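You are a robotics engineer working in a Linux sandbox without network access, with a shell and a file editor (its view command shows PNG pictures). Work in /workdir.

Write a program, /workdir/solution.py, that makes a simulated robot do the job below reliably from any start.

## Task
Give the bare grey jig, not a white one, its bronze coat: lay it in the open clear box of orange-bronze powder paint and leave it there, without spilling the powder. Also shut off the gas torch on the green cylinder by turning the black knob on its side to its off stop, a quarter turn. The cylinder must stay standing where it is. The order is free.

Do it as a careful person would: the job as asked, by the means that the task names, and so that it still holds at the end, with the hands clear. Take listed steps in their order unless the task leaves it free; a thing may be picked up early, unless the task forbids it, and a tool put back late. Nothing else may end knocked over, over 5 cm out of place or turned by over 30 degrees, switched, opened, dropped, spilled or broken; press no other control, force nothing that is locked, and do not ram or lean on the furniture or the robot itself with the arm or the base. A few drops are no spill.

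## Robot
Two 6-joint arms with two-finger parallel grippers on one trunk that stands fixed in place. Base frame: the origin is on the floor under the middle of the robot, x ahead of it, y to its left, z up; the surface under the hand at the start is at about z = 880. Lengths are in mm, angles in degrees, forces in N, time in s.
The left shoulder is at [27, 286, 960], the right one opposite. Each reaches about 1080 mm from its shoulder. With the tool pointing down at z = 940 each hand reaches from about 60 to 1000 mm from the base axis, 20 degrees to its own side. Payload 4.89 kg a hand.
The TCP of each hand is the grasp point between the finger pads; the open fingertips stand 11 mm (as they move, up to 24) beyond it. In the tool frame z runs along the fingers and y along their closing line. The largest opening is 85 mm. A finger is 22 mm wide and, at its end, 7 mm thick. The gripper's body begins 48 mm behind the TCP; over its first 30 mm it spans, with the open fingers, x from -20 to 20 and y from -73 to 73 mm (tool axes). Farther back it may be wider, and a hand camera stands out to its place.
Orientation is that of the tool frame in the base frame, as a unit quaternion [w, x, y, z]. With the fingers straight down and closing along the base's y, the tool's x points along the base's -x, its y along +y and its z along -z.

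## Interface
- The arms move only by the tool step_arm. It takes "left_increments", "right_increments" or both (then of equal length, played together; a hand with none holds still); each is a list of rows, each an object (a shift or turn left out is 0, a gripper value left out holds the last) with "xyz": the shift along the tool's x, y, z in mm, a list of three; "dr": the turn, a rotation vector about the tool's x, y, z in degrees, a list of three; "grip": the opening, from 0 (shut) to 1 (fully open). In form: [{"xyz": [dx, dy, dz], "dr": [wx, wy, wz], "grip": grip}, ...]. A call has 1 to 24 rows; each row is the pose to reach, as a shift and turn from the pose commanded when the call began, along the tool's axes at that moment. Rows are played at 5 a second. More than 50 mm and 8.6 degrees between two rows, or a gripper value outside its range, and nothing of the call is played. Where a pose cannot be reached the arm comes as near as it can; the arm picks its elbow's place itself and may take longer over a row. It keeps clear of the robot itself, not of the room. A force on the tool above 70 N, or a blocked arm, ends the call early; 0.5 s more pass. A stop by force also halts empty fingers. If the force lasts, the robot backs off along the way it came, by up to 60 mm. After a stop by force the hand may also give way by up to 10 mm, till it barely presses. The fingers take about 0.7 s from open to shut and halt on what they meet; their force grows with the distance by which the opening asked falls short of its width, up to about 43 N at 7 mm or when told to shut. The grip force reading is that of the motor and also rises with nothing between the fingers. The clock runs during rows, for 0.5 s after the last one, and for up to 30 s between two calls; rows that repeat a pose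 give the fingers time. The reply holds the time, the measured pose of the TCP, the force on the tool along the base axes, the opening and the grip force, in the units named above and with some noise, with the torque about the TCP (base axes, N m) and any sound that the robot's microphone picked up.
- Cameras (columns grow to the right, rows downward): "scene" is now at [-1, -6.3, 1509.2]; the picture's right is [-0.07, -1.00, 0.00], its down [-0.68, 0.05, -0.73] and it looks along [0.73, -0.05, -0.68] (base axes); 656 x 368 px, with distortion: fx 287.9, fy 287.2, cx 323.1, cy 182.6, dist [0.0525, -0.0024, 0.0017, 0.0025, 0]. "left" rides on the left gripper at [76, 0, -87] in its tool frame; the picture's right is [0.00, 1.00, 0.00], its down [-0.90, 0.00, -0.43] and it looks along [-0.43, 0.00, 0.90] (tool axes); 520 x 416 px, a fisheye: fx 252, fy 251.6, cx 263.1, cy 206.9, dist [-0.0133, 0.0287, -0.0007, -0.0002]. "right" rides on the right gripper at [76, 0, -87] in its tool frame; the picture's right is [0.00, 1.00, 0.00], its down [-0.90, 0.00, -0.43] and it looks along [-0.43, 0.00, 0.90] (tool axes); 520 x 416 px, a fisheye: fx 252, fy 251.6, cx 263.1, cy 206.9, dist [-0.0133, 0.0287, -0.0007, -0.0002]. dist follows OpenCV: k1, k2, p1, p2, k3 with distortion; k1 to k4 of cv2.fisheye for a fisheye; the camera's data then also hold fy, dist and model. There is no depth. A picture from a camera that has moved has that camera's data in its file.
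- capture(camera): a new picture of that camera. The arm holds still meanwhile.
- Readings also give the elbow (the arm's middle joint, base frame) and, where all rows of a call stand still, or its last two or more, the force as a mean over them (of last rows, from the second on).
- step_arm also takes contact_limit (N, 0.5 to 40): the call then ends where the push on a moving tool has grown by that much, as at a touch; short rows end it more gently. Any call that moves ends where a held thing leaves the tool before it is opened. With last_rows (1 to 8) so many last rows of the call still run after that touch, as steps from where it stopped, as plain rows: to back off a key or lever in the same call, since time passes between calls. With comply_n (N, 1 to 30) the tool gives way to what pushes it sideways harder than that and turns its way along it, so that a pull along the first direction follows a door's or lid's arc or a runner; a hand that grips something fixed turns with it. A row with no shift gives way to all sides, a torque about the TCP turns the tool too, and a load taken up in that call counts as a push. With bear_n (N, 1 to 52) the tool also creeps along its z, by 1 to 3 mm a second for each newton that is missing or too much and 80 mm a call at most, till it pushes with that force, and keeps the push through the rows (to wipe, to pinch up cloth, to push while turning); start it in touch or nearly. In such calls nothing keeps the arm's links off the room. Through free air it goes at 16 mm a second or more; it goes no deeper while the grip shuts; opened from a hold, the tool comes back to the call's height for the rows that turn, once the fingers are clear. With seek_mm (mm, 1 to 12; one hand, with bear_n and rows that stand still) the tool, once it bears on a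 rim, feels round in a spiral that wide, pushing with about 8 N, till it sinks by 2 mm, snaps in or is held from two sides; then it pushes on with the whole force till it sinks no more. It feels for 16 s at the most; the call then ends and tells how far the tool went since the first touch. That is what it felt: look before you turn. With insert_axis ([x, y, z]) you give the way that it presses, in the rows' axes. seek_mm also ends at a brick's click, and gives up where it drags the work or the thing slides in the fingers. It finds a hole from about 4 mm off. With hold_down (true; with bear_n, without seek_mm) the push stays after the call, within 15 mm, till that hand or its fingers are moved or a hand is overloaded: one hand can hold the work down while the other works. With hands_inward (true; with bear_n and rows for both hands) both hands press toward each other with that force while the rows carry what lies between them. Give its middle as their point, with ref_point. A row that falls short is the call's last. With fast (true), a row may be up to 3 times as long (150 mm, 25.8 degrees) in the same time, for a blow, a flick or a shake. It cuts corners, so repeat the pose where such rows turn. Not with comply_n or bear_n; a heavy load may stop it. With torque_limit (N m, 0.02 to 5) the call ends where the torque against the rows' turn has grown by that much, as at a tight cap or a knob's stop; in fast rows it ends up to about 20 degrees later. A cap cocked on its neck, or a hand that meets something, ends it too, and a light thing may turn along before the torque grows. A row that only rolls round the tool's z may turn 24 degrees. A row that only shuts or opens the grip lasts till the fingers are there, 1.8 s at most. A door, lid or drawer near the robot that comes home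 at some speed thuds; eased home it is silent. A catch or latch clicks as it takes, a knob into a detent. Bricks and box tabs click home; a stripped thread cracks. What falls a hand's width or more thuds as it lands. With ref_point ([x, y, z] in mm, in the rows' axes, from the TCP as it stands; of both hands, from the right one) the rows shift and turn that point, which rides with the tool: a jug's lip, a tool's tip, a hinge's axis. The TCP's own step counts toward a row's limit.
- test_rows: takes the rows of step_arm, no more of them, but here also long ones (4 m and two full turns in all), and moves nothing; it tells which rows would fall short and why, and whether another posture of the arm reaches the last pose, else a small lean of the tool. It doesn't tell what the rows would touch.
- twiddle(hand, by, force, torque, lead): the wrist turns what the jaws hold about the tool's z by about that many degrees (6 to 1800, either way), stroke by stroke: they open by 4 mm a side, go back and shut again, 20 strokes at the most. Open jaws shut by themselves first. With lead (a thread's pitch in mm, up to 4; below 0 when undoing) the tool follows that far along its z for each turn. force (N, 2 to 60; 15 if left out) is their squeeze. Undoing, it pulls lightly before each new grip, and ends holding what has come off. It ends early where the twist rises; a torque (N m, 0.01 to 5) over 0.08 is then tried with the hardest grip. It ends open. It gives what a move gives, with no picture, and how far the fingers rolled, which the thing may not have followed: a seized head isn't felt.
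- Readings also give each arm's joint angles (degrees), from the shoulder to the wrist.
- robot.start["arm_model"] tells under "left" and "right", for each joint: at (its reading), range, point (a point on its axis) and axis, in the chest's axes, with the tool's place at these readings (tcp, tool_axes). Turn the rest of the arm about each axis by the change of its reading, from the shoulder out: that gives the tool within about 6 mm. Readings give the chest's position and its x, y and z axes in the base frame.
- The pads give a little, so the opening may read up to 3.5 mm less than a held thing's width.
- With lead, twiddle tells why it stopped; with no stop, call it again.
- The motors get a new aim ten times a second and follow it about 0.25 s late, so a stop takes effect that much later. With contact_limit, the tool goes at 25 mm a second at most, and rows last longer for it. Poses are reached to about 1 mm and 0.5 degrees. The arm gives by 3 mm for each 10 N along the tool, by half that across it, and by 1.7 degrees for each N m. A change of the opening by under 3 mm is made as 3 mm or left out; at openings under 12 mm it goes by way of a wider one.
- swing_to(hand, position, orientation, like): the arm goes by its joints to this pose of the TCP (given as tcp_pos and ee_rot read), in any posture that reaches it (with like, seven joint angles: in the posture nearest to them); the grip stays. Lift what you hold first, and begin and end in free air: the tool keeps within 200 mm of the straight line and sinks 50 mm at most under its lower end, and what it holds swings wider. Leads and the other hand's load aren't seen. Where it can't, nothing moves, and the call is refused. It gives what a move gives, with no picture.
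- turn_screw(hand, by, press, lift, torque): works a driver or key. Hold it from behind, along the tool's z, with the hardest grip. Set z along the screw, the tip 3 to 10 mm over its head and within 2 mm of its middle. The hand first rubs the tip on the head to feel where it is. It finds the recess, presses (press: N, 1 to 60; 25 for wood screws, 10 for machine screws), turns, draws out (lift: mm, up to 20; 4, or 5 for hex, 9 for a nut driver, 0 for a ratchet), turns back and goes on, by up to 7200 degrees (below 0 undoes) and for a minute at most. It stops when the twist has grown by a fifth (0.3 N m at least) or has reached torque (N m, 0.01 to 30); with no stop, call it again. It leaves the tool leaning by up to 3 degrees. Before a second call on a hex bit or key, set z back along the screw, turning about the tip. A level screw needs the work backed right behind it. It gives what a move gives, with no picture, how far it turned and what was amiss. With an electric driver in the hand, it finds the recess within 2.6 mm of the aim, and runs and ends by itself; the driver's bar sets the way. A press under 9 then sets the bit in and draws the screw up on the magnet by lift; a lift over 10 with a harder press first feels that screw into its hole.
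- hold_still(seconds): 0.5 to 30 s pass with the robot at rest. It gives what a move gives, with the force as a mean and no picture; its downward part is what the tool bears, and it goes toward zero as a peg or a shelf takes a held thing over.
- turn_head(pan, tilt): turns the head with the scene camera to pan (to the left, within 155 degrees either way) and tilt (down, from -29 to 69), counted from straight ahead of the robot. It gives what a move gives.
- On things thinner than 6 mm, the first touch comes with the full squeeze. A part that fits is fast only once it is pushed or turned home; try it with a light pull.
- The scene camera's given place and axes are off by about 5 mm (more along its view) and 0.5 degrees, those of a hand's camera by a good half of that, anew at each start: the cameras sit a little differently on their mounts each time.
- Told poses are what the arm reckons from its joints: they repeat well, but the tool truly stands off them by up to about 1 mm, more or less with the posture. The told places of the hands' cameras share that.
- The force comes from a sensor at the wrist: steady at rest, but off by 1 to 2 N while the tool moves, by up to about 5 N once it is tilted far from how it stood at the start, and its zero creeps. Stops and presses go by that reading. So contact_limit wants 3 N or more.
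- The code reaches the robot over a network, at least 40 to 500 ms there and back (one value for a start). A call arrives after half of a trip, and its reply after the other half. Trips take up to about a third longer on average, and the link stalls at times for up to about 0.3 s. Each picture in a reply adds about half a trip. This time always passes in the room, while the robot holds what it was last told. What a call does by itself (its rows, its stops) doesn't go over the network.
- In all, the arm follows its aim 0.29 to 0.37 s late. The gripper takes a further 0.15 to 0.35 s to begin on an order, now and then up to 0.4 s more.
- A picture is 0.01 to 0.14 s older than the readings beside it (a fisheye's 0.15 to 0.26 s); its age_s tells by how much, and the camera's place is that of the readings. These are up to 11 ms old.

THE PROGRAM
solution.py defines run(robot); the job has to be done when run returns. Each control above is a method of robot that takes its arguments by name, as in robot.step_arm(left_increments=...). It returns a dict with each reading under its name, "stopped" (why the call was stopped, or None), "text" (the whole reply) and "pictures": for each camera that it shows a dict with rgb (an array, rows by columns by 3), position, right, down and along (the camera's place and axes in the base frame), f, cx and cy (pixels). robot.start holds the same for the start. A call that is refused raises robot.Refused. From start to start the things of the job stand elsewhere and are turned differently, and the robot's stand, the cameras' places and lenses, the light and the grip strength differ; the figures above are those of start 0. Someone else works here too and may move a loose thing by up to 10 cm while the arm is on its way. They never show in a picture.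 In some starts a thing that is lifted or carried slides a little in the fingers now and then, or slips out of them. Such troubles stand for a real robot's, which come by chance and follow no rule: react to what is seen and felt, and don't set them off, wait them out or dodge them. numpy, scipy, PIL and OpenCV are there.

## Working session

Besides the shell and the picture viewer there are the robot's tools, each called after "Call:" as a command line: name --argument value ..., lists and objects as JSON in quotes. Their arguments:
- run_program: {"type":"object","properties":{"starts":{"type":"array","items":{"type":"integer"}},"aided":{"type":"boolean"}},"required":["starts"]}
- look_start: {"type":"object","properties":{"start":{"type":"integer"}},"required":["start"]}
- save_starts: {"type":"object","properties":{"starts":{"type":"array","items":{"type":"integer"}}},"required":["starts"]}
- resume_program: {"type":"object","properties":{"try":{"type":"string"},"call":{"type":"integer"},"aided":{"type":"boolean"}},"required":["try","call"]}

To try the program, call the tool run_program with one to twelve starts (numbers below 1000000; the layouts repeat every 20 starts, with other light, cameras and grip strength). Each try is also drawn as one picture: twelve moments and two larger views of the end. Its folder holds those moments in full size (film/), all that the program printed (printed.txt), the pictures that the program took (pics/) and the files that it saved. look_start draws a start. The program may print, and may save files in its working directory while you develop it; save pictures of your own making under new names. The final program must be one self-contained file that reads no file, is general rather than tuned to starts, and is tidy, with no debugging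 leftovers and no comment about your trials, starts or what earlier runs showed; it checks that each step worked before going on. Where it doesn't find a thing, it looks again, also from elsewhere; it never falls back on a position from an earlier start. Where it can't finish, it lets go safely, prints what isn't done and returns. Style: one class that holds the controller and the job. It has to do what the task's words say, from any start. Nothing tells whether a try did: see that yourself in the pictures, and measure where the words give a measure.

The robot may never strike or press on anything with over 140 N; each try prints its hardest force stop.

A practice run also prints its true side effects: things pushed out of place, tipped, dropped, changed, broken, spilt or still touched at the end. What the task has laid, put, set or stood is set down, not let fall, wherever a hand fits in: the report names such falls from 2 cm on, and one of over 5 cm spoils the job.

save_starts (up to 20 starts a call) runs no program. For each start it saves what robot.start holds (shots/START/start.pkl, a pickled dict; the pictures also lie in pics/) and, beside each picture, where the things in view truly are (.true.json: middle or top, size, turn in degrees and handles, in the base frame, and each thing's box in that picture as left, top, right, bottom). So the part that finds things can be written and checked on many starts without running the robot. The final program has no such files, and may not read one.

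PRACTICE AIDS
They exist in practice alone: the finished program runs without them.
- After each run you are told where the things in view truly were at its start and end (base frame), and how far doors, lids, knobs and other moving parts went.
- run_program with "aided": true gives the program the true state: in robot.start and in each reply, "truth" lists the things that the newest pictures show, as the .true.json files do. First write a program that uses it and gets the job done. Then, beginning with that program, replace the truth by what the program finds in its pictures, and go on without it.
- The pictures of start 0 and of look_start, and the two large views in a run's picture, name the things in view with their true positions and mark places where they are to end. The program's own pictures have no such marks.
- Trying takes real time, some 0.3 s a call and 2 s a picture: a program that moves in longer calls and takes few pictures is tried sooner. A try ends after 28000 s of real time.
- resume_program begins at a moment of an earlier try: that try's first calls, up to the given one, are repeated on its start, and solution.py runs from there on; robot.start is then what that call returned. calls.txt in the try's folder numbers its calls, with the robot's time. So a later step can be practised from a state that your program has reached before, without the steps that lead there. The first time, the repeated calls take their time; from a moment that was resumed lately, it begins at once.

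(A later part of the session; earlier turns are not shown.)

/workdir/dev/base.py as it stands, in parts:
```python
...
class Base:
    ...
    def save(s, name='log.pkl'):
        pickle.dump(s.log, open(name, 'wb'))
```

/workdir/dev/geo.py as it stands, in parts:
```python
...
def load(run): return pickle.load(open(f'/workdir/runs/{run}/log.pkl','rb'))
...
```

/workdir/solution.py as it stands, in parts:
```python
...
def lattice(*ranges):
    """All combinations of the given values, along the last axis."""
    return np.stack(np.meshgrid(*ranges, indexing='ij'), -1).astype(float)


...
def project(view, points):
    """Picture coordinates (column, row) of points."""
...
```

Call:
run_program --starts '[310,311,312,313,314,315,316,317,318,319]'

```text
start 310: the program ran to its end; ended at 166 s after 87 calls; force stops 0; side effects: none; picture: runs/020_start310/film.png
truly, at the start (base frame, mm): bare jig middle [526.0, 10.0, 883.0], turned -9.0 degrees; bronze powder box middle [780.0, 67.0, 896.0], turned 164.0 degrees; gas valve knob middle [711.0, -82.0, 1076.0], turned to 90.0 degrees (shut 0.0, open 180.0); igniter button middle [712.0, -119.0, 1096.0], slid to -0.0 (shut 0.0, open 5.0); gas torch middle [719.0, -112.0, 1109.0], turned -75.0 degrees; propane cylinder middle [716.0, -104.0, 963.0], turned -75.0 degrees; bronze powder box lid middle [615.0, -180.0, 881.0], turned -70.0 degrees; locking forceps middle [644.0, 192.0, 886.0], turned -76.0 degrees; forceps ring handle middle [656.0, 213.0, 885.0], turned to 0.0 degrees (shut 0.0, open 24.0); jig middle [632.0, -350.0, 887.0], turned -85.0 degrees; teaspoon middle [585.0, -370.0, 887.0], turned -82.0 degrees
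truly, at the end (base frame, mm): bare jig middle [779.0, 64.0, 889.0], turned -13.0 degrees; bronze powder box middle [780.0, 67.0, 896.0], turned 164.0 degrees; gas valve knob middle [711.0, -82.0, 1076.0], turned to -0.0 degrees (shut 0.0, open 180.0); locking forceps middle [644.0, 192.0, 886.0], turned -76.0 degrees; forceps ring handle middle [656.0, 213.0, 885.0], turned to 0.0 degrees (shut 0.0, open 24.0); jig middle [682.0, 86.0, 889.0], turned -76.0 degrees; powder box latch middle [716.0, 85.0, 891.0], turned to 115.0 degrees (shut 0.0, open 115.0); gas torch middle [719.0, -112.0, 1109.0], turned -75.0 degrees; igniter button middle [712.0, -119.0, 1096.0], slid to -0.0 (shut 0.0, open 5.0); propane cylinder middle [717.0, -104.0, 963.0], turned -75.0 degrees; powder box latch middle [820.0, 223.0, 902.0], turned to -0.0 degrees (shut 0.0, open 115.0); bronze powder box lid middle [615.0, -180.0, 881.0], turned -70.0 degrees; pearl white powder box lid middle [816.0, 273.0, 903.0], turned -86.0 degrees; bead string middle [635.0, 485.0, 896.0], turned -89.0 degrees; bead string middle [635.0, 481.0, 888.0], turned -89.0 degrees; pearl white powder box middle [816.0, 273.0, 890.0], turned -86.0 degrees
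truly, parts that move: gas valve knob turns from 0 (shut) to 180 (open) degrees: 90 at the start, -0 to 90 on the way, -0 at the end; igniter button slides from 0 (shut) to 5 (open) mm: -0 at the start, -0 to -0 on the way, -0 at the end; forceps ring handle turns from 0 (shut) to 24 (open) degrees: 0 at the start, 0 to 0 on the way, 0 at the end; powder box latch turns from 0 (shut) to 115 (open) degrees: 115 at the start, -0 to 115 on the way, -0 at the end; powder box latch turns from 0 (shut) to 115 (open) degrees: 115 at the start, 115 to 115 on the way, 115 at the end; powder box latch turns from 0 (shut) to 115 (open) degrees: 115 at the start, 115 to 115 on the way, 115 at the end; injector plunger slides from 0 (shut) to 125 (open) mm: -0 at the start, -0 to -0 on the way, -0 at the end; powder box latch turns from 0 (shut) to 115 (open) degrees: -0 at the start, -0 to -0 on the way, -0 at the end
Done: shutting off the torch.
Done: laying the bare jig in the bronze powder.

start 311: the program ran to its end; ended at 159 s after 87 calls; force stops 0; side effects: none; picture: runs/020_start311/film.png
truly, at the start (base frame, mm): bare jig middle [504.0, 88.0, 888.0], turned 9.0 degrees; bronze powder box middle [548.0, -10.0, 896.0], turned -166.0 degrees; gas valve knob middle [711.0, -132.0, 1076.0], turned to 90.0 degrees (shut 0.0, open 180.0); igniter button middle [712.0, -169.0, 1096.0], slid to -0.0 (shut 0.0, open 5.0); gas torch middle [719.0, -162.0, 1109.0], turned -75.0 degrees; propane cylinder middle [717.0, -154.0, 963.0], turned -75.0 degrees; bronze powder box lid middle [615.0, -230.0, 881.0], turned -70.0 degrees
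truly, at the end (base frame, mm): bare jig middle [547.0, -8.0, 893.0], turned 15.0 degrees; bronze powder box middle [548.0, -10.0, 896.0], turned -166.0 degrees; gas valve knob middle [711.0, -132.0, 1076.0], turned to -0.0 degrees (shut 0.0, open 180.0); powder box latch middle [484.0, -26.0, 891.0], turned to 115.0 degrees (shut 0.0, open 115.0); locking forceps middle [644.0, 142.0, 886.0], turned -76.0 degrees; forceps ring handle middle [656.0, 164.0, 885.0], turned to 0.0 degrees (shut 0.0, open 24.0); powder box latch middle [612.0, 6.0, 891.0], turned to 115.0 degrees (shut 0.0, open 115.0); jig middle [682.0, 36.0, 889.0], turned -76.0 degrees; bead string middle [635.0, 435.0, 896.0], turned -89.0 degrees; bead string middle [635.0, 431.0, 888.0], turned -89.0 degrees; bead string middle [636.0, 444.0, 896.0], turned -89.0 degrees; bead string middle [637.0, 440.0, 888.0], turned -89.0 degrees; gas torch middle [720.0, -162.0, 1109.0], turned -75.0 degrees; bead string middle [637.0, 449.0, 888.0], turned -89.0 degrees; pearl white powder box lid middle [816.0, 223.0, 903.0], turned -86.0 degrees; propane cylinder middle [717.0, -154.0, 963.0], turned -75.0 degrees
truly, parts that move: gas valve knob turns from 0 (shut) to 180 (open) degrees: 90 at the start, -0 to 90 on the way, -0 at the end; igniter button slides from 0 (shut) to 5 (open) mm: -0 at the start, -0 to -0 on the way, -0 at the end; forceps ring handle turns from 0 (shut) to 24 (open) degrees: 0 at the start, 0 to 0 on the way, 0 at the end; powder box latch turns from 0 (shut) to 115 (open) degrees: 115 at the start, 115 to 115 on the way, 115 at the end; injector plunger slides from 0 (shut) to 125 (open) mm: -0 at the start, -0 to -0 on the way, -0 at the end; powder box latch turns from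 0 (shut) to 115 (open) degrees: 115 at the start, 115 to 115 on the way, 115 at the end; powder box latch turns from 0 (shut) to 115 (open) degrees: 115 at the start, 115 to 115 on the way, 115 at the end
Done: shutting off the torch.
Done: laying the bare jig in the bronze powder.

start 312: the program ran to its end; ended at 156 s after 87 calls; force stops 0; side effects: none; picture: runs/020_start312/film.png
truly, at the start (base frame, mm): bare jig middle [475.0, 190.0, 883.0], turned 118.0 degrees; bronze powder box middle [565.0, 38.0, 896.0], turned 0.0 degrees; gas valve knob middle [711.0, -32.0, 1076.0], turned to 90.0 degrees (shut 0.0, open 180.0); igniter button middle [712.0, -69.0, 1096.0], slid to -0.0 (shut 0.0, open 5.0); gas torch middle [719.0, -62.0, 1109.0], turned -75.0 degrees; locking forceps middle [644.0, 242.0, 886.0], turned -76.0 degrees; powder box latch middle [499.0, 38.0, 891.0], turned to 115.0 degrees (shut 0.0, open 115.0); forceps ring handle middle [656.0, 264.0, 885.0], turned to 0.0 degrees (shut 0.0, open 24.0); bronze powder box lid middle [615.0, -130.0, 881.0], turned -70.0 degrees; propane cylinder middle [717.0, -54.0, 963.0], turned -75.0 degrees; jig middle [682.0, 136.0, 889.0], turned -76.0 degrees; teaspoon middle [585.0, -320.0, 887.0], turned -82.0 degrees; jig middle [632.0, -300.0, 887.0], turned -85.0 degrees; jig middle [663.0, -298.0, 887.0], turned -89.0 degrees; bead string middle [635.0, 535.0, 896.0], turned -89.0 degrees; jig tray middle [670.0, -335.0, 887.0], turned -86.0 degrees
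truly, at the end (base frame, mm): bare jig middle [564.0, 36.0, 889.0], turned -179.0 degrees; bronze powder box middle [565.0, 38.0, 896.0], turned 0.0 degrees; gas valve knob middle [712.0, -32.0, 1076.0], turned to -0.0 degrees (shut 0.0, open 180.0); powder box latch middle [499.0, 38.0, 891.0], turned to 115.0 degrees (shut 0.0, open 115.0); powder box latch middle [631.0, 38.0, 891.0], turned to 115.0 degrees (shut 0.0, open 115.0); locking forceps middle [644.0, 242.0, 886.0], turned -76.0 degrees; jig middle [682.0, 136.0, 889.0], turned -76.0 degrees; forceps ring handle middle [656.0, 264.0, 885.0], turned to 0.0 degrees (shut 0.0, open 24.0); gas torch middle [720.0, -62.0, 1109.0], turned -75.0 degrees; propane cylinder middle [718.0, -54.0, 963.0], turned -75.0 degrees; bronze powder box lid middle [615.0, -130.0, 881.0], turned -70.0 degrees; powder box latch middle [820.0, 273.0, 902.0], turned to -0.0 degrees (shut 0.0, open 115.0)
truly, parts that move: gas valve knob turns from 0 (shut) to 180 (open) degrees: 90 at the start, -0 to 90 on the way, -0 at the end; igniter button slides from 0 (shut) to 5 (open) mm: -0 at the start, -0 to -0 on the way, -0 at the end; powder box latch turns from 0 (shut) to 115 (open) degrees: 115 at the start, -0 to 115 on the way, 115 at the end; forceps ring handle turns from 0 (shut) to 24 (open) degrees: 0 at the start, 0 to 0 on the way, 0 at the end; powder box latch turns from 0 (shut) to 115 (open) degrees: 115 at the start, 115 to 115 on the way, 115 at the end; powder box latch turns from 0 (shut) to 115 (open) degrees: 115 at the start, 115 to 115 on the way, 115 at the end; injector plunger slides from 0 (shut) to 125 (open) mm: -0 at the start, -0 to -0 on the way, -0 at the end; powder box latch turns from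 0 (shut) to 115 (open) degrees: -0 at the start, -0 to -0 on the way, -0 at the end
Done: shutting off the torch.
Done: laying the bare jig in the bronze powder.

start 313: the program ran to its end; ended at 168 s after 87 calls; force stops 0; side effects: none; picture: runs/020_start313/film.png
truly, at the start (base frame, mm): bare jig middle [563.0, -222.0, 888.0], turned -55.0 degrees; bronze powder box middle [822.0, 49.0, 896.0], turned -100.0 degrees; gas valve knob middle [761.0, -132.0, 1076.0], turned to 90.0 degrees (shut 0.0, open 180.0); igniter button middle [762.0, -169.0, 1096.0], slid to -0.0 (shut 0.0, open 5.0); gas torch middle [769.0, -162.0, 1109.0], turned -75.0 degrees
truly, at the end (base frame, mm): bare jig middle [825.0, 48.0, 893.0], turned -106.0 degrees; bronze powder box middle [822.0, 49.0, 896.0], turned -100.0 degrees; gas valve knob middle [761.0, -132.0, 1076.0], turned to -0.0 degrees (shut 0.0, open 180.0); locking forceps middle [694.0, 142.0, 886.0], turned -76.0 degrees; forceps ring handle middle [706.0, 163.0, 885.0], turned to 0.0 degrees (shut 0.0, open 24.0); jig middle [732.0, 36.0, 889.0], turned -76.0 degrees; bead string middle [685.0, 435.0, 896.0], turned -89.0 degrees; bead string middle [685.0, 431.0, 888.0], turned -89.0 degrees; bead string middle [686.0, 444.0, 896.0], turned -89.0 degrees; powder box latch middle [834.0, 114.0, 891.0], turned to 115.0 degrees (shut 0.0, open 115.0); gas torch middle [769.0, -162.0, 1109.0], turned -75.0 degrees; igniter button middle [762.0, -169.0, 1096.0], slid to -0.0 (shut 0.0, open 5.0); powder box latch middle [810.0, -16.0, 891.0], turned to 115.0 degrees (shut 0.0, open 115.0)
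truly, parts that move: gas valve knob turns from 0 (shut) to 180 (open) degrees: 90 at the start, -0 to 90 on the way, -0 at the end; igniter button slides from 0 (shut) to 5 (open) mm: -0 at the start, -0 to -0 on the way, -0 at the end; forceps ring handle turns from 0 (shut) to 24 (open) degrees: 0 at the start, 0 to 0 on the way, 0 at the end; powder box latch turns from 0 (shut) to 115 (open) degrees: 115 at the start, 115 to 115 on the way, 115 at the end; powder box latch turns from 0 (shut) to 115 (open) degrees: 115 at the start, 115 to 115 on the way, 115 at the end; powder box latch turns from 0 (shut) to 115 (open) degrees: 115 at the start, 115 to 115 on the way, 115 at the end; injector plunger slides from 0 (shut) to 125 (open) mm: -0 at the start, -0 to -0 on the way, -0 at the end; powder box latch turns from 0 (shut) to 115 (open) degrees: -0 at the start, -0 to -0 on the way, -0 at the end
Done: shutting off the torch.
Done: laying the bare jig in the bronze powder.

start 314: the program ran to its end; ended at 155 s after 87 calls; force stops 0; side effects: none; picture: runs/020_start314/film.png
truly, at the start (base frame, mm): bare jig middle [610.0, 63.0, 888.0], turned 140.0 degrees; bronze powder box middle [839.0, 109.0, 896.0], turned -180.0 degrees; gas valve knob middle [761.0, -32.0, 1076.0], turned to 90.0 degrees (shut 0.0, open 180.0); igniter button middle [762.0, -69.0, 1096.0], slid to -0.0 (shut 0.0, open 5.0); gas torch middle [769.0, -62.0, 1109.0], turned -75.0 degrees; bronze powder box lid middle [665.0, -130.0, 881.0], turned -70.0 degrees
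truly, at the end (base frame, mm): bare jig middle [836.0, 109.0, 893.0], turned 178.0 degrees; bronze powder box middle [839.0, 109.0, 896.0], turned -180.0 degrees; gas valve knob middle [761.0, -32.0, 1076.0], turned to -0.0 degrees (shut 0.0, open 180.0); locking forceps middle [694.0, 242.0, 886.0], turned -76.0 degrees; forceps ring handle middle [706.0, 263.0, 885.0], turned to 0.0 degrees (shut 0.0, open 24.0); jig middle [732.0, 136.0, 889.0], turned -76.0 degrees; gas torch middle [769.0, -62.0, 1109.0], turned -75.0 degrees; powder box latch middle [773.0, 109.0, 891.0], turned to 115.0 degrees (shut 0.0, open 115.0); propane cylinder middle [767.0, -54.0, 963.0], turned -75.0 degrees; bronze powder box lid middle [665.0, -130.0, 881.0], turned -70.0 degrees
truly, parts that move: gas valve knob turns from 0 (shut) to 180 (open) degrees: 90 at the start, -0 to 90 on the way, -0 at the end; igniter button slides from 0 (shut) to 5 (open) mm: -0 at the start, -0 to -0 on the way, -0 at the end; forceps ring handle turns from 0 (shut) to 24 (open) degrees: 0 at the start, 0 to 0 on the way, 0 at the end; powder box latch turns from 0 (shut) to 115 (open) degrees: 115 at the start, -0 to 115 on the way, 115 at the end; powder box latch turns from 0 (shut) to 115 (open) degrees: 115 at the start, 115 to 115 on the way, 115 at the end; powder box latch turns from 0 (shut) to 115 (open) degrees: 115 at the start, 115 to 115 on the way, 115 at the end; injector plunger slides from 0 (shut) to 125 (open) mm: -0 at the start, -0 to -0 on the way, -0 at the end; powder box latch turns from 0 (shut) to 115 (open) degrees: -0 at the start, -0 to -0 on the way, -0 at the end
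Done: shutting off the torch.
Done: laying the bare jig in the bronze powder.

start 315: the program ran to its end; ended at 174 s after 87 calls; force stops 0; side effects: none; picture: runs/020_start315/film.png
truly, at the start (base frame, mm): bare jig middle [402.0, 76.0, 888.0], turned -19.0 degrees; bronze powder box middle [835.0, 163.0, 896.0], turned 106.0 degrees; gas valve knob middle [761.0, -32.0, 1076.0], turned to 90.0 degrees (shut 0.0, open 180.0); igniter button middle [762.0, -69.0, 1096.0], slid to -0.0 (shut 0.0, open 5.0); gas torch middle [769.0, -62.0, 1109.0], turned -75.0 degrees; bronze powder box lid middle [665.0, -130.0, 881.0], turned -70.0 degrees; locking forceps middle [694.0, 242.0, 886.0], turned -76.0 degrees; forceps ring handle middle [706.0, 263.0, 885.0], turned to 0.0 degrees (shut 0.0, open 24.0); propane cylinder middle [766.0, -54.0, 963.0], turned -75.0 degrees; teaspoon middle [635.0, -320.0, 887.0], turned -82.0 degrees; bead string middle [685.0, 535.0, 896.0], turned -89.0 degrees; jig middle [682.0, -300.0, 887.0], turned -85.0 degrees; bead string middle [685.0, 531.0, 888.0], turned -89.0 degrees; bead string middle [686.0, 544.0, 896.0], turned -89.0 degrees
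truly, at the end (base frame, mm): bare jig middle [836.0, 161.0, 893.0], turned -74.0 degrees; bronze powder box middle [835.0, 163.0, 896.0], turned 106.0 degrees; gas valve knob middle [761.0, -32.0, 1076.0], turned to -0.0 degrees (shut 0.0, open 180.0); locking forceps middle [694.0, 242.0, 886.0], turned -76.0 degrees; forceps ring handle middle [706.0, 263.0, 885.0], turned to 0.0 degrees (shut 0.0, open 24.0); jig middle [732.0, 136.0, 889.0], turned -76.0 degrees; gas torch middle [769.0, -63.0, 1109.0], turned -75.0 degrees; propane cylinder middle [767.0, -54.0, 963.0], turned -75.0 degrees; bronze powder box lid middle [665.0, -130.0, 881.0], turned -70.0 degrees; powder box latch middle [817.0, 227.0, 891.0], turned to 115.0 degrees (shut 0.0, open 115.0)
truly, parts that move: gas valve knob turns from 0 (shut) to 180 (open) degrees: 90 at the start, -0 to 90 on the way, -0 at the end; igniter button slides from 0 (shut) to 5 (open) mm: -0 at the start, -0 to -0 on the way, -0 at the end; forceps ring handle turns from 0 (shut) to 24 (open) degrees: 0 at the start, 0 to 0 on the way, 0 at the end; powder box latch turns from 0 (shut) to 115 (open) degrees: 115 at the start, -0 to 115 on the way, 115 at the end; powder box latch turns from 0 (shut) to 115 (open) degrees: 115 at the start, 115 to 115 on the way, 115 at the end; powder box latch turns from 0 (shut) to 115 (open) degrees: -0 at the start, -0 to -0 on the way, -0 at the end; injector plunger slides from 0 (shut) to 125 (open) mm: -0 at the start, -0 to -0 on the way, -0 at the end; powder box latch turns from 0 (shut) to 115 (open) degrees: 115 at the start, 115 to 115 on the way, 115 at the end
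Done: shutting off the torch.
Done: laying the bare jig in the bronze powder.

start 316: the program ran to its end; ended at 172 s after 90 calls; force stops 0; side effects: none; picture: runs/020_start316/film.png
truly, at the start (base frame, mm): bare jig middle [603.0, 342.0, 888.0], turned 105.0 degrees; bronze powder box middle [834.0, 79.0, 896.0], turned -98.0 degrees; gas valve knob middle [761.0, -32.0, 1076.0], turned to 90.0 degrees (shut 0.0, open 180.0); igniter button middle [762.0, -69.0, 1096.0], slid to -0.0 (shut 0.0, open 5.0); gas torch middle [769.0, -62.0, 1109.0], turned -75.0 degrees
truly, at the end (base frame, mm): bare jig middle [834.0, 81.0, 893.0], turned 85.0 degrees; bronze powder box middle [834.0, 79.0, 896.0], turned -98.0 degrees; gas valve knob middle [761.0, -32.0, 1076.0], turned to -0.0 degrees (shut 0.0, open 180.0); locking forceps middle [694.0, 242.0, 886.0], turned -76.0 degrees; forceps ring handle middle [706.0, 263.0, 885.0], turned to 0.0 degrees (shut 0.0, open 24.0); jig middle [732.0, 136.0, 889.0], turned -76.0 degrees; gas torch middle [769.0, -62.0, 1109.0], turned -75.0 degrees; igniter button middle [762.0, -69.0, 1096.0], slid to -0.0 (shut 0.0, open 5.0); propane cylinder middle [767.0, -54.0, 963.0], turned -75.0 degrees; bronze powder box lid middle [665.0, -130.0, 881.0], turned -70.0 degrees; powder box latch middle [843.0, 144.0, 891.0], turned to 115.0 degrees (shut 0.0, open 115.0)
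truly, parts that move: gas valve knob turns from 0 (shut) to 180 (open) degrees: 90 at the start, -0 to 90 on the way, -0 at the end; igniter button slides from 0 (shut) to 5 (open) mm: -0 at the start, -0 to -0 on the way, -0 at the end; forceps ring handle turns from 0 (shut) to 24 (open) degrees: 0 at the start, 0 to 0 on the way, 0 at the end; injector plunger slides from 0 (shut) to 125 (open) mm: -0 at the start, -0 to -0 on the way, -0 at the end; powder box latch turns from 0 (shut) to 115 (open) degrees: 115 at the start, 115 to 115 on the way, 115 at the end; powder box latch turns from 0 (shut) to 115 (open) degrees: 115 at the start, 115 to 115 on the way, 115 at the end; powder box latch turns from 0 (shut) to 115 (open) degrees: 115 at the start, 115 to 115 on the way, 115 at the end; powder box latch turns from 0 (shut) to 115 (open) degrees: -0 at the start, -0 to -0 on the way, -0 at the end
Done: shutting off the torch.
Done: laying the bare jig in the bronze powder.

start 317: the program ran to its end; ended at 164 s after 87 calls; force stops 0; side effects: none; picture: runs/020_start317/film.png
truly, at the start (base frame, mm): bare jig middle [585.0, 165.0, 883.0], turned 49.0 degrees; bronze powder box middle [867.0, 148.0, 896.0], turned 82.0 degrees; gas valve knob middle [811.0, -32.0, 1076.0], turned to 90.0 degrees (shut 0.0, open 180.0)
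truly, at the end (base frame, mm): bare jig middle [865.0, 145.0, 889.0], turned 77.0 degrees; bronze powder box middle [867.0, 148.0, 896.0], turned 82.0 degrees; gas valve knob middle [811.0, -31.0, 1076.0], turned to -0.0 degrees (shut 0.0, open 180.0); locking forceps middle [744.0, 242.0, 886.0], turned -76.0 degrees; forceps ring handle middle [756.0, 263.0, 885.0], turned to 0.0 degrees (shut 0.0, open 24.0); jig middle [782.0, 136.0, 889.0], turned -76.0 degrees; gas torch middle [820.0, -62.0, 1109.0], turned -75.0 degrees; bronze powder box lid middle [715.0, -130.0, 881.0], turned -70.0 degrees; propane cylinder middle [817.0, -53.0, 963.0], turned -75.0 degrees
truly, parts that move: gas valve knob turns from 0 (shut) to 180 (open) degrees: 90 at the start, -0 to 90 on the way, -0 at the end; forceps ring handle turns from 0 (shut) to 24 (open) degrees: 0 at the start, 0 to 0 on the way, 0 at the end; igniter button slides from 0 (shut) to 5 (open) mm: -0 at the start, -0 to -0 on the way, -0 at the end; powder box latch turns from 0 (shut) to 115 (open) degrees: 115 at the start, 115 to 115 on the way, 115 at the end; powder box latch turns from 0 (shut) to 115 (open) degrees: 115 at the start, 115 to 115 on the way, 115 at the end; powder box latch turns from 0 (shut) to 115 (open) degrees: 115 at the start, 115 to 115 on the way, 115 at the end; injector plunger slides from 0 (shut) to 125 (open) mm: -0 at the start, -0 to -0 on the way, -0 at the end; powder box latch turns from 0 (shut) to 115 (open) degrees: -0 at the start, -0 to -0 on the way, -0 at the end
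Done: shutting off the torch.
Done: laying the bare jig in the bronze powder.

start 318: the program ran to its end; ended at 186 s after 87 calls; force stops 0; side effects: none; picture: runs/020_start318/film.png
truly, at the start (base frame, mm): bare jig middle [538.0, -5.0, 883.0], turned 94.0 degrees; bronze powder box middle [852.0, 20.0, 896.0], turned -91.0 degrees; gas valve knob middle [761.0, -82.0, 1076.0], turned to 90.0 degrees (shut 0.0, open 180.0); gas torch middle [769.0, -112.0, 1109.0], turned -75.0 degrees
truly, at the end (base frame, mm): bare jig middle [849.0, 18.0, 890.0], turned 91.0 degrees; bronze powder box middle [852.0, 20.0, 896.0], turned -91.0 degrees; gas valve knob middle [761.0, -82.0, 1076.0], turned to -0.0 degrees (shut 0.0, open 180.0); locking forceps middle [694.0, 192.0, 886.0], turned -76.0 degrees; forceps ring handle middle [706.0, 213.0, 885.0], turned to 0.0 degrees (shut 0.0, open 24.0); jig middle [732.0, 86.0, 889.0], turned -76.0 degrees; gas torch middle [770.0, -112.0, 1109.0], turned -75.0 degrees; igniter button middle [762.0, -119.0, 1096.0], slid to -0.0 (shut 0.0, open 5.0); propane cylinder middle [767.0, -104.0, 963.0], turned -75.0 degrees
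truly, parts that move: gas valve knob turns from 0 (shut) to 180 (open) degrees: 90 at the start, -0 to 90 on the way, -0 at the end; forceps ring handle turns from 0 (shut) to 24 (open) degrees: 0 at the start, 0 to 0 on the way, 0 at the end; igniter button slides from 0 (shut) to 5 (open) mm: -0 at the start, -0 to -0 on the way, -0 at the end; powder box latch turns from 0 (shut) to 115 (open) degrees: 115 at the start, 115 to 115 on the way, 115 at the end; powder box latch turns from 0 (shut) to 115 (open) degrees: 115 at the start, 115 to 115 on the way, 115 at the end; injector plunger slides from 0 (shut) to 125 (open) mm: -0 at the start, -0 to -0 on the way, -0 at the end; powder box latch turns from 0 (shut) to 115 (open) degrees: 115 at the start, -0 to 115 on the way, 115 at the end; powder box latch turns from 0 (shut) to 115 (open) degrees: -0 at the start, -0 to -0 on the way, -0 at the end
Done: shutting off the torch.
Done: laying the bare jig in the bronze powder.

start 319: the program ran to its end; ended at 171 s after 87 calls; force stops 0; side effects: none; picture: runs/020_start319/film.png
truly, at the start (base frame, mm): bare jig middle [422.0, -103.0, 888.0], turned -175.0 degrees; bronze powder box middle [802.0, -15.0, 896.0], turned -84.0 degrees; gas valve knob middle [761.0, -132.0, 1076.0], turned to 90.0 degrees (shut 0.0, open 180.0); igniter button middle [762.0, -169.0, 1096.0], slid to -0.0 (shut 0.0, open 5.0); gas torch middle [769.0, -162.0, 1109.0], turned -75.0 degrees; bronze powder box lid middle [665.0, -230.0, 881.0], turned -70.0 degrees; propane cylinder middle [766.0, -154.0, 963.0], turned -75.0 degrees; teaspoon middle [635.0, -420.0, 887.0], turned -82.0 degrees; jig middle [682.0, -400.0, 887.0], turned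 -85.0 degrees; jig middle [713.0, -398.0, 887.0], turned -89.0 degrees; jig tray middle [720.0, -435.0, 887.0], turned -86.0 degrees; jig middle [689.0, -467.0, 887.0], turned -81.0 degrees
truly, at the end (base frame, mm): bare jig middle [805.0, -14.0, 893.0], turned 103.0 degrees; bronze powder box middle [802.0, -15.0, 896.0], turned -84.0 degrees; gas valve knob middle [761.0, -131.0, 1076.0], turned to -0.0 degrees (shut 0.0, open 180.0); locking forceps middle [694.0, 142.0, 886.0], turned -76.0 degrees; forceps ring handle middle [706.0, 163.0, 885.0], turned to 0.0 degrees (shut 0.0, open 24.0); jig middle [732.0, 36.0, 889.0], turned -76.0 degrees; powder box latch middle [795.0, 51.0, 891.0], turned to 115.0 degrees (shut 0.0, open 115.0); bead string middle [685.0, 435.0, 896.0], turned -89.0 degrees; bead string middle [685.0, 431.0, 888.0], turned -89.0 degrees; gas torch middle [770.0, -162.0, 1109.0], turned -76.0 degrees; igniter button middle [762.0, -169.0, 1096.0], slid to -0.0 (shut 0.0, open 5.0)
truly, parts that move: gas valve knob turns from 0 (shut) to 180 (open) degrees: 90 at the start, -0 to 90 on the way, -0 at the end; igniter button slides from 0 (shut) to 5 (open) mm: -0 at the start, -0 to -0 on the way, -0 at the end; forceps ring handle turns from 0 (shut) to 24 (open) degrees: 0 at the start, 0 to 0 on the way, 0 at the end; powder box latch turns from 0 (shut) to 115 (open) degrees: 115 at the start, 115 to 115 on the way, 115 at the end; powder box latch turns from 0 (shut) to 115 (open) degrees: 115 at the start, 115 to 115 on the way, 115 at the end; injector plunger slides from 0 (shut) to 125 (open) mm: -0 at the start, -0 to -0 on the way, -0 at the end; powder box latch turns from 0 (shut) to 115 (open) degrees: 115 at the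 start, 115 to 115 on the way, 115 at the end; powder box latch turns from 0 (shut) to 115 (open) degrees: -0 at the start, -0 to -0 on the way, -0 at the end
Done: shutting off the torch.
Done: laying the bare jig in the bronze powder.
```

```bash
cd /workdir; python - <<'EOF'
import json, glob, numpy as np, cv2
from PIL import Image
import solution as S
from types import SimpleNamespace
def top(path, c):
    d = json.load(open(path.replace('.png', '.json')))
    rgb = np.array(Image.open(path).convert('RGB'))
    v = SimpleNamespace(position=np.array(d['position']), axes=np.array([d['right'], d['down'], d['along']]),
        focal=np.array([d['f'], d['fy']]), centre=np.array([d['cx'], d['cy']]), dist=d['dist'], fisheye=True)
    P = S.lattice(np.arange(c[0]+130, c[0]-130, -0.45), np.arange(c[1]+200, c[1]-110, -0.5), [893])[:, :, 0]
    return cv2.remap(rgb, S.project(v, P).astype(np.float32), None, cv2.INTER_CUBIC)
rows = []
for run, c in (('019_start302', (809, 109)), ('020_start310', (780, 67))):
    L = sorted(glob.glob(f'runs/{run}/pics/*_left.png'))
    print([p.split('/')[-1] for p in L])
    first = [p for p in L if int(p.split('/')[-1][:3]) > 63][0]
    rows.append(np.hstack([top(first, c), top(L[-1], c)]))
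Image.fromarray(np.vstack(rows)).save('dev/latch_check.png')
EOF
```

```text
['000_left.png', '013_left.png', '017_left.png', '025_left.png', '030_left.png', '034_left.png', '052_left.png', '068_left.png', '072_left.png', '076_left.png', '081_left.png', '096_left.png', '106_left.png']
['000_left.png', '013_left.png', '017_left.png', '025_left.png', '030_left.png', '034_left.png', '052_left.png', '068_left.png', '072_left.png', '076_left.png', '080_left.png', '096_left.png', '106_left.png']
```

View /workdir/dev/latch_check.png

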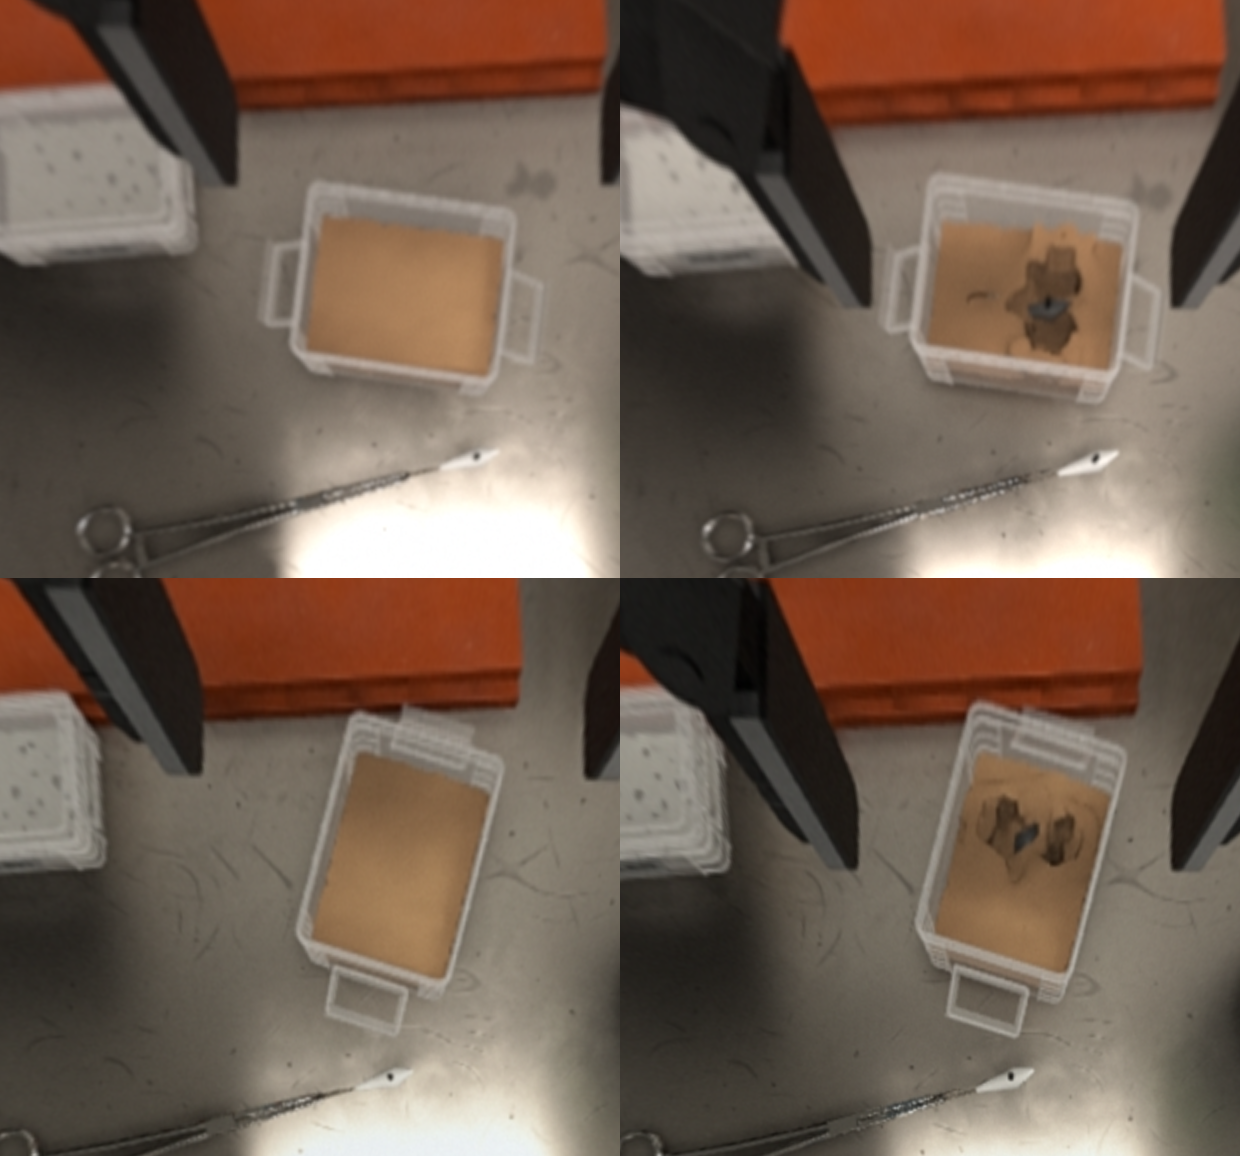

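```bash
cd /workdir; rm -rf __pycache__; md5sum solution.py runs/019_start300/solution.py runs/020_start319/solution.py; cat runs/019_start*/printed.txt runs/020_start*/printed.txt | sort | uniq -c
```

```text
1e590b55479bd2e4ed2364b13798e178  solution.py
1e590b55479bd2e4ed2364b13798e178  runs/019_start300/solution.py
1e590b55479bd2e4ed2364b13798e178  runs/020_start319/solution.py
     20 Done: laying the bare jig in the bronze powder.
     20 Done: shutting off the torch.
```

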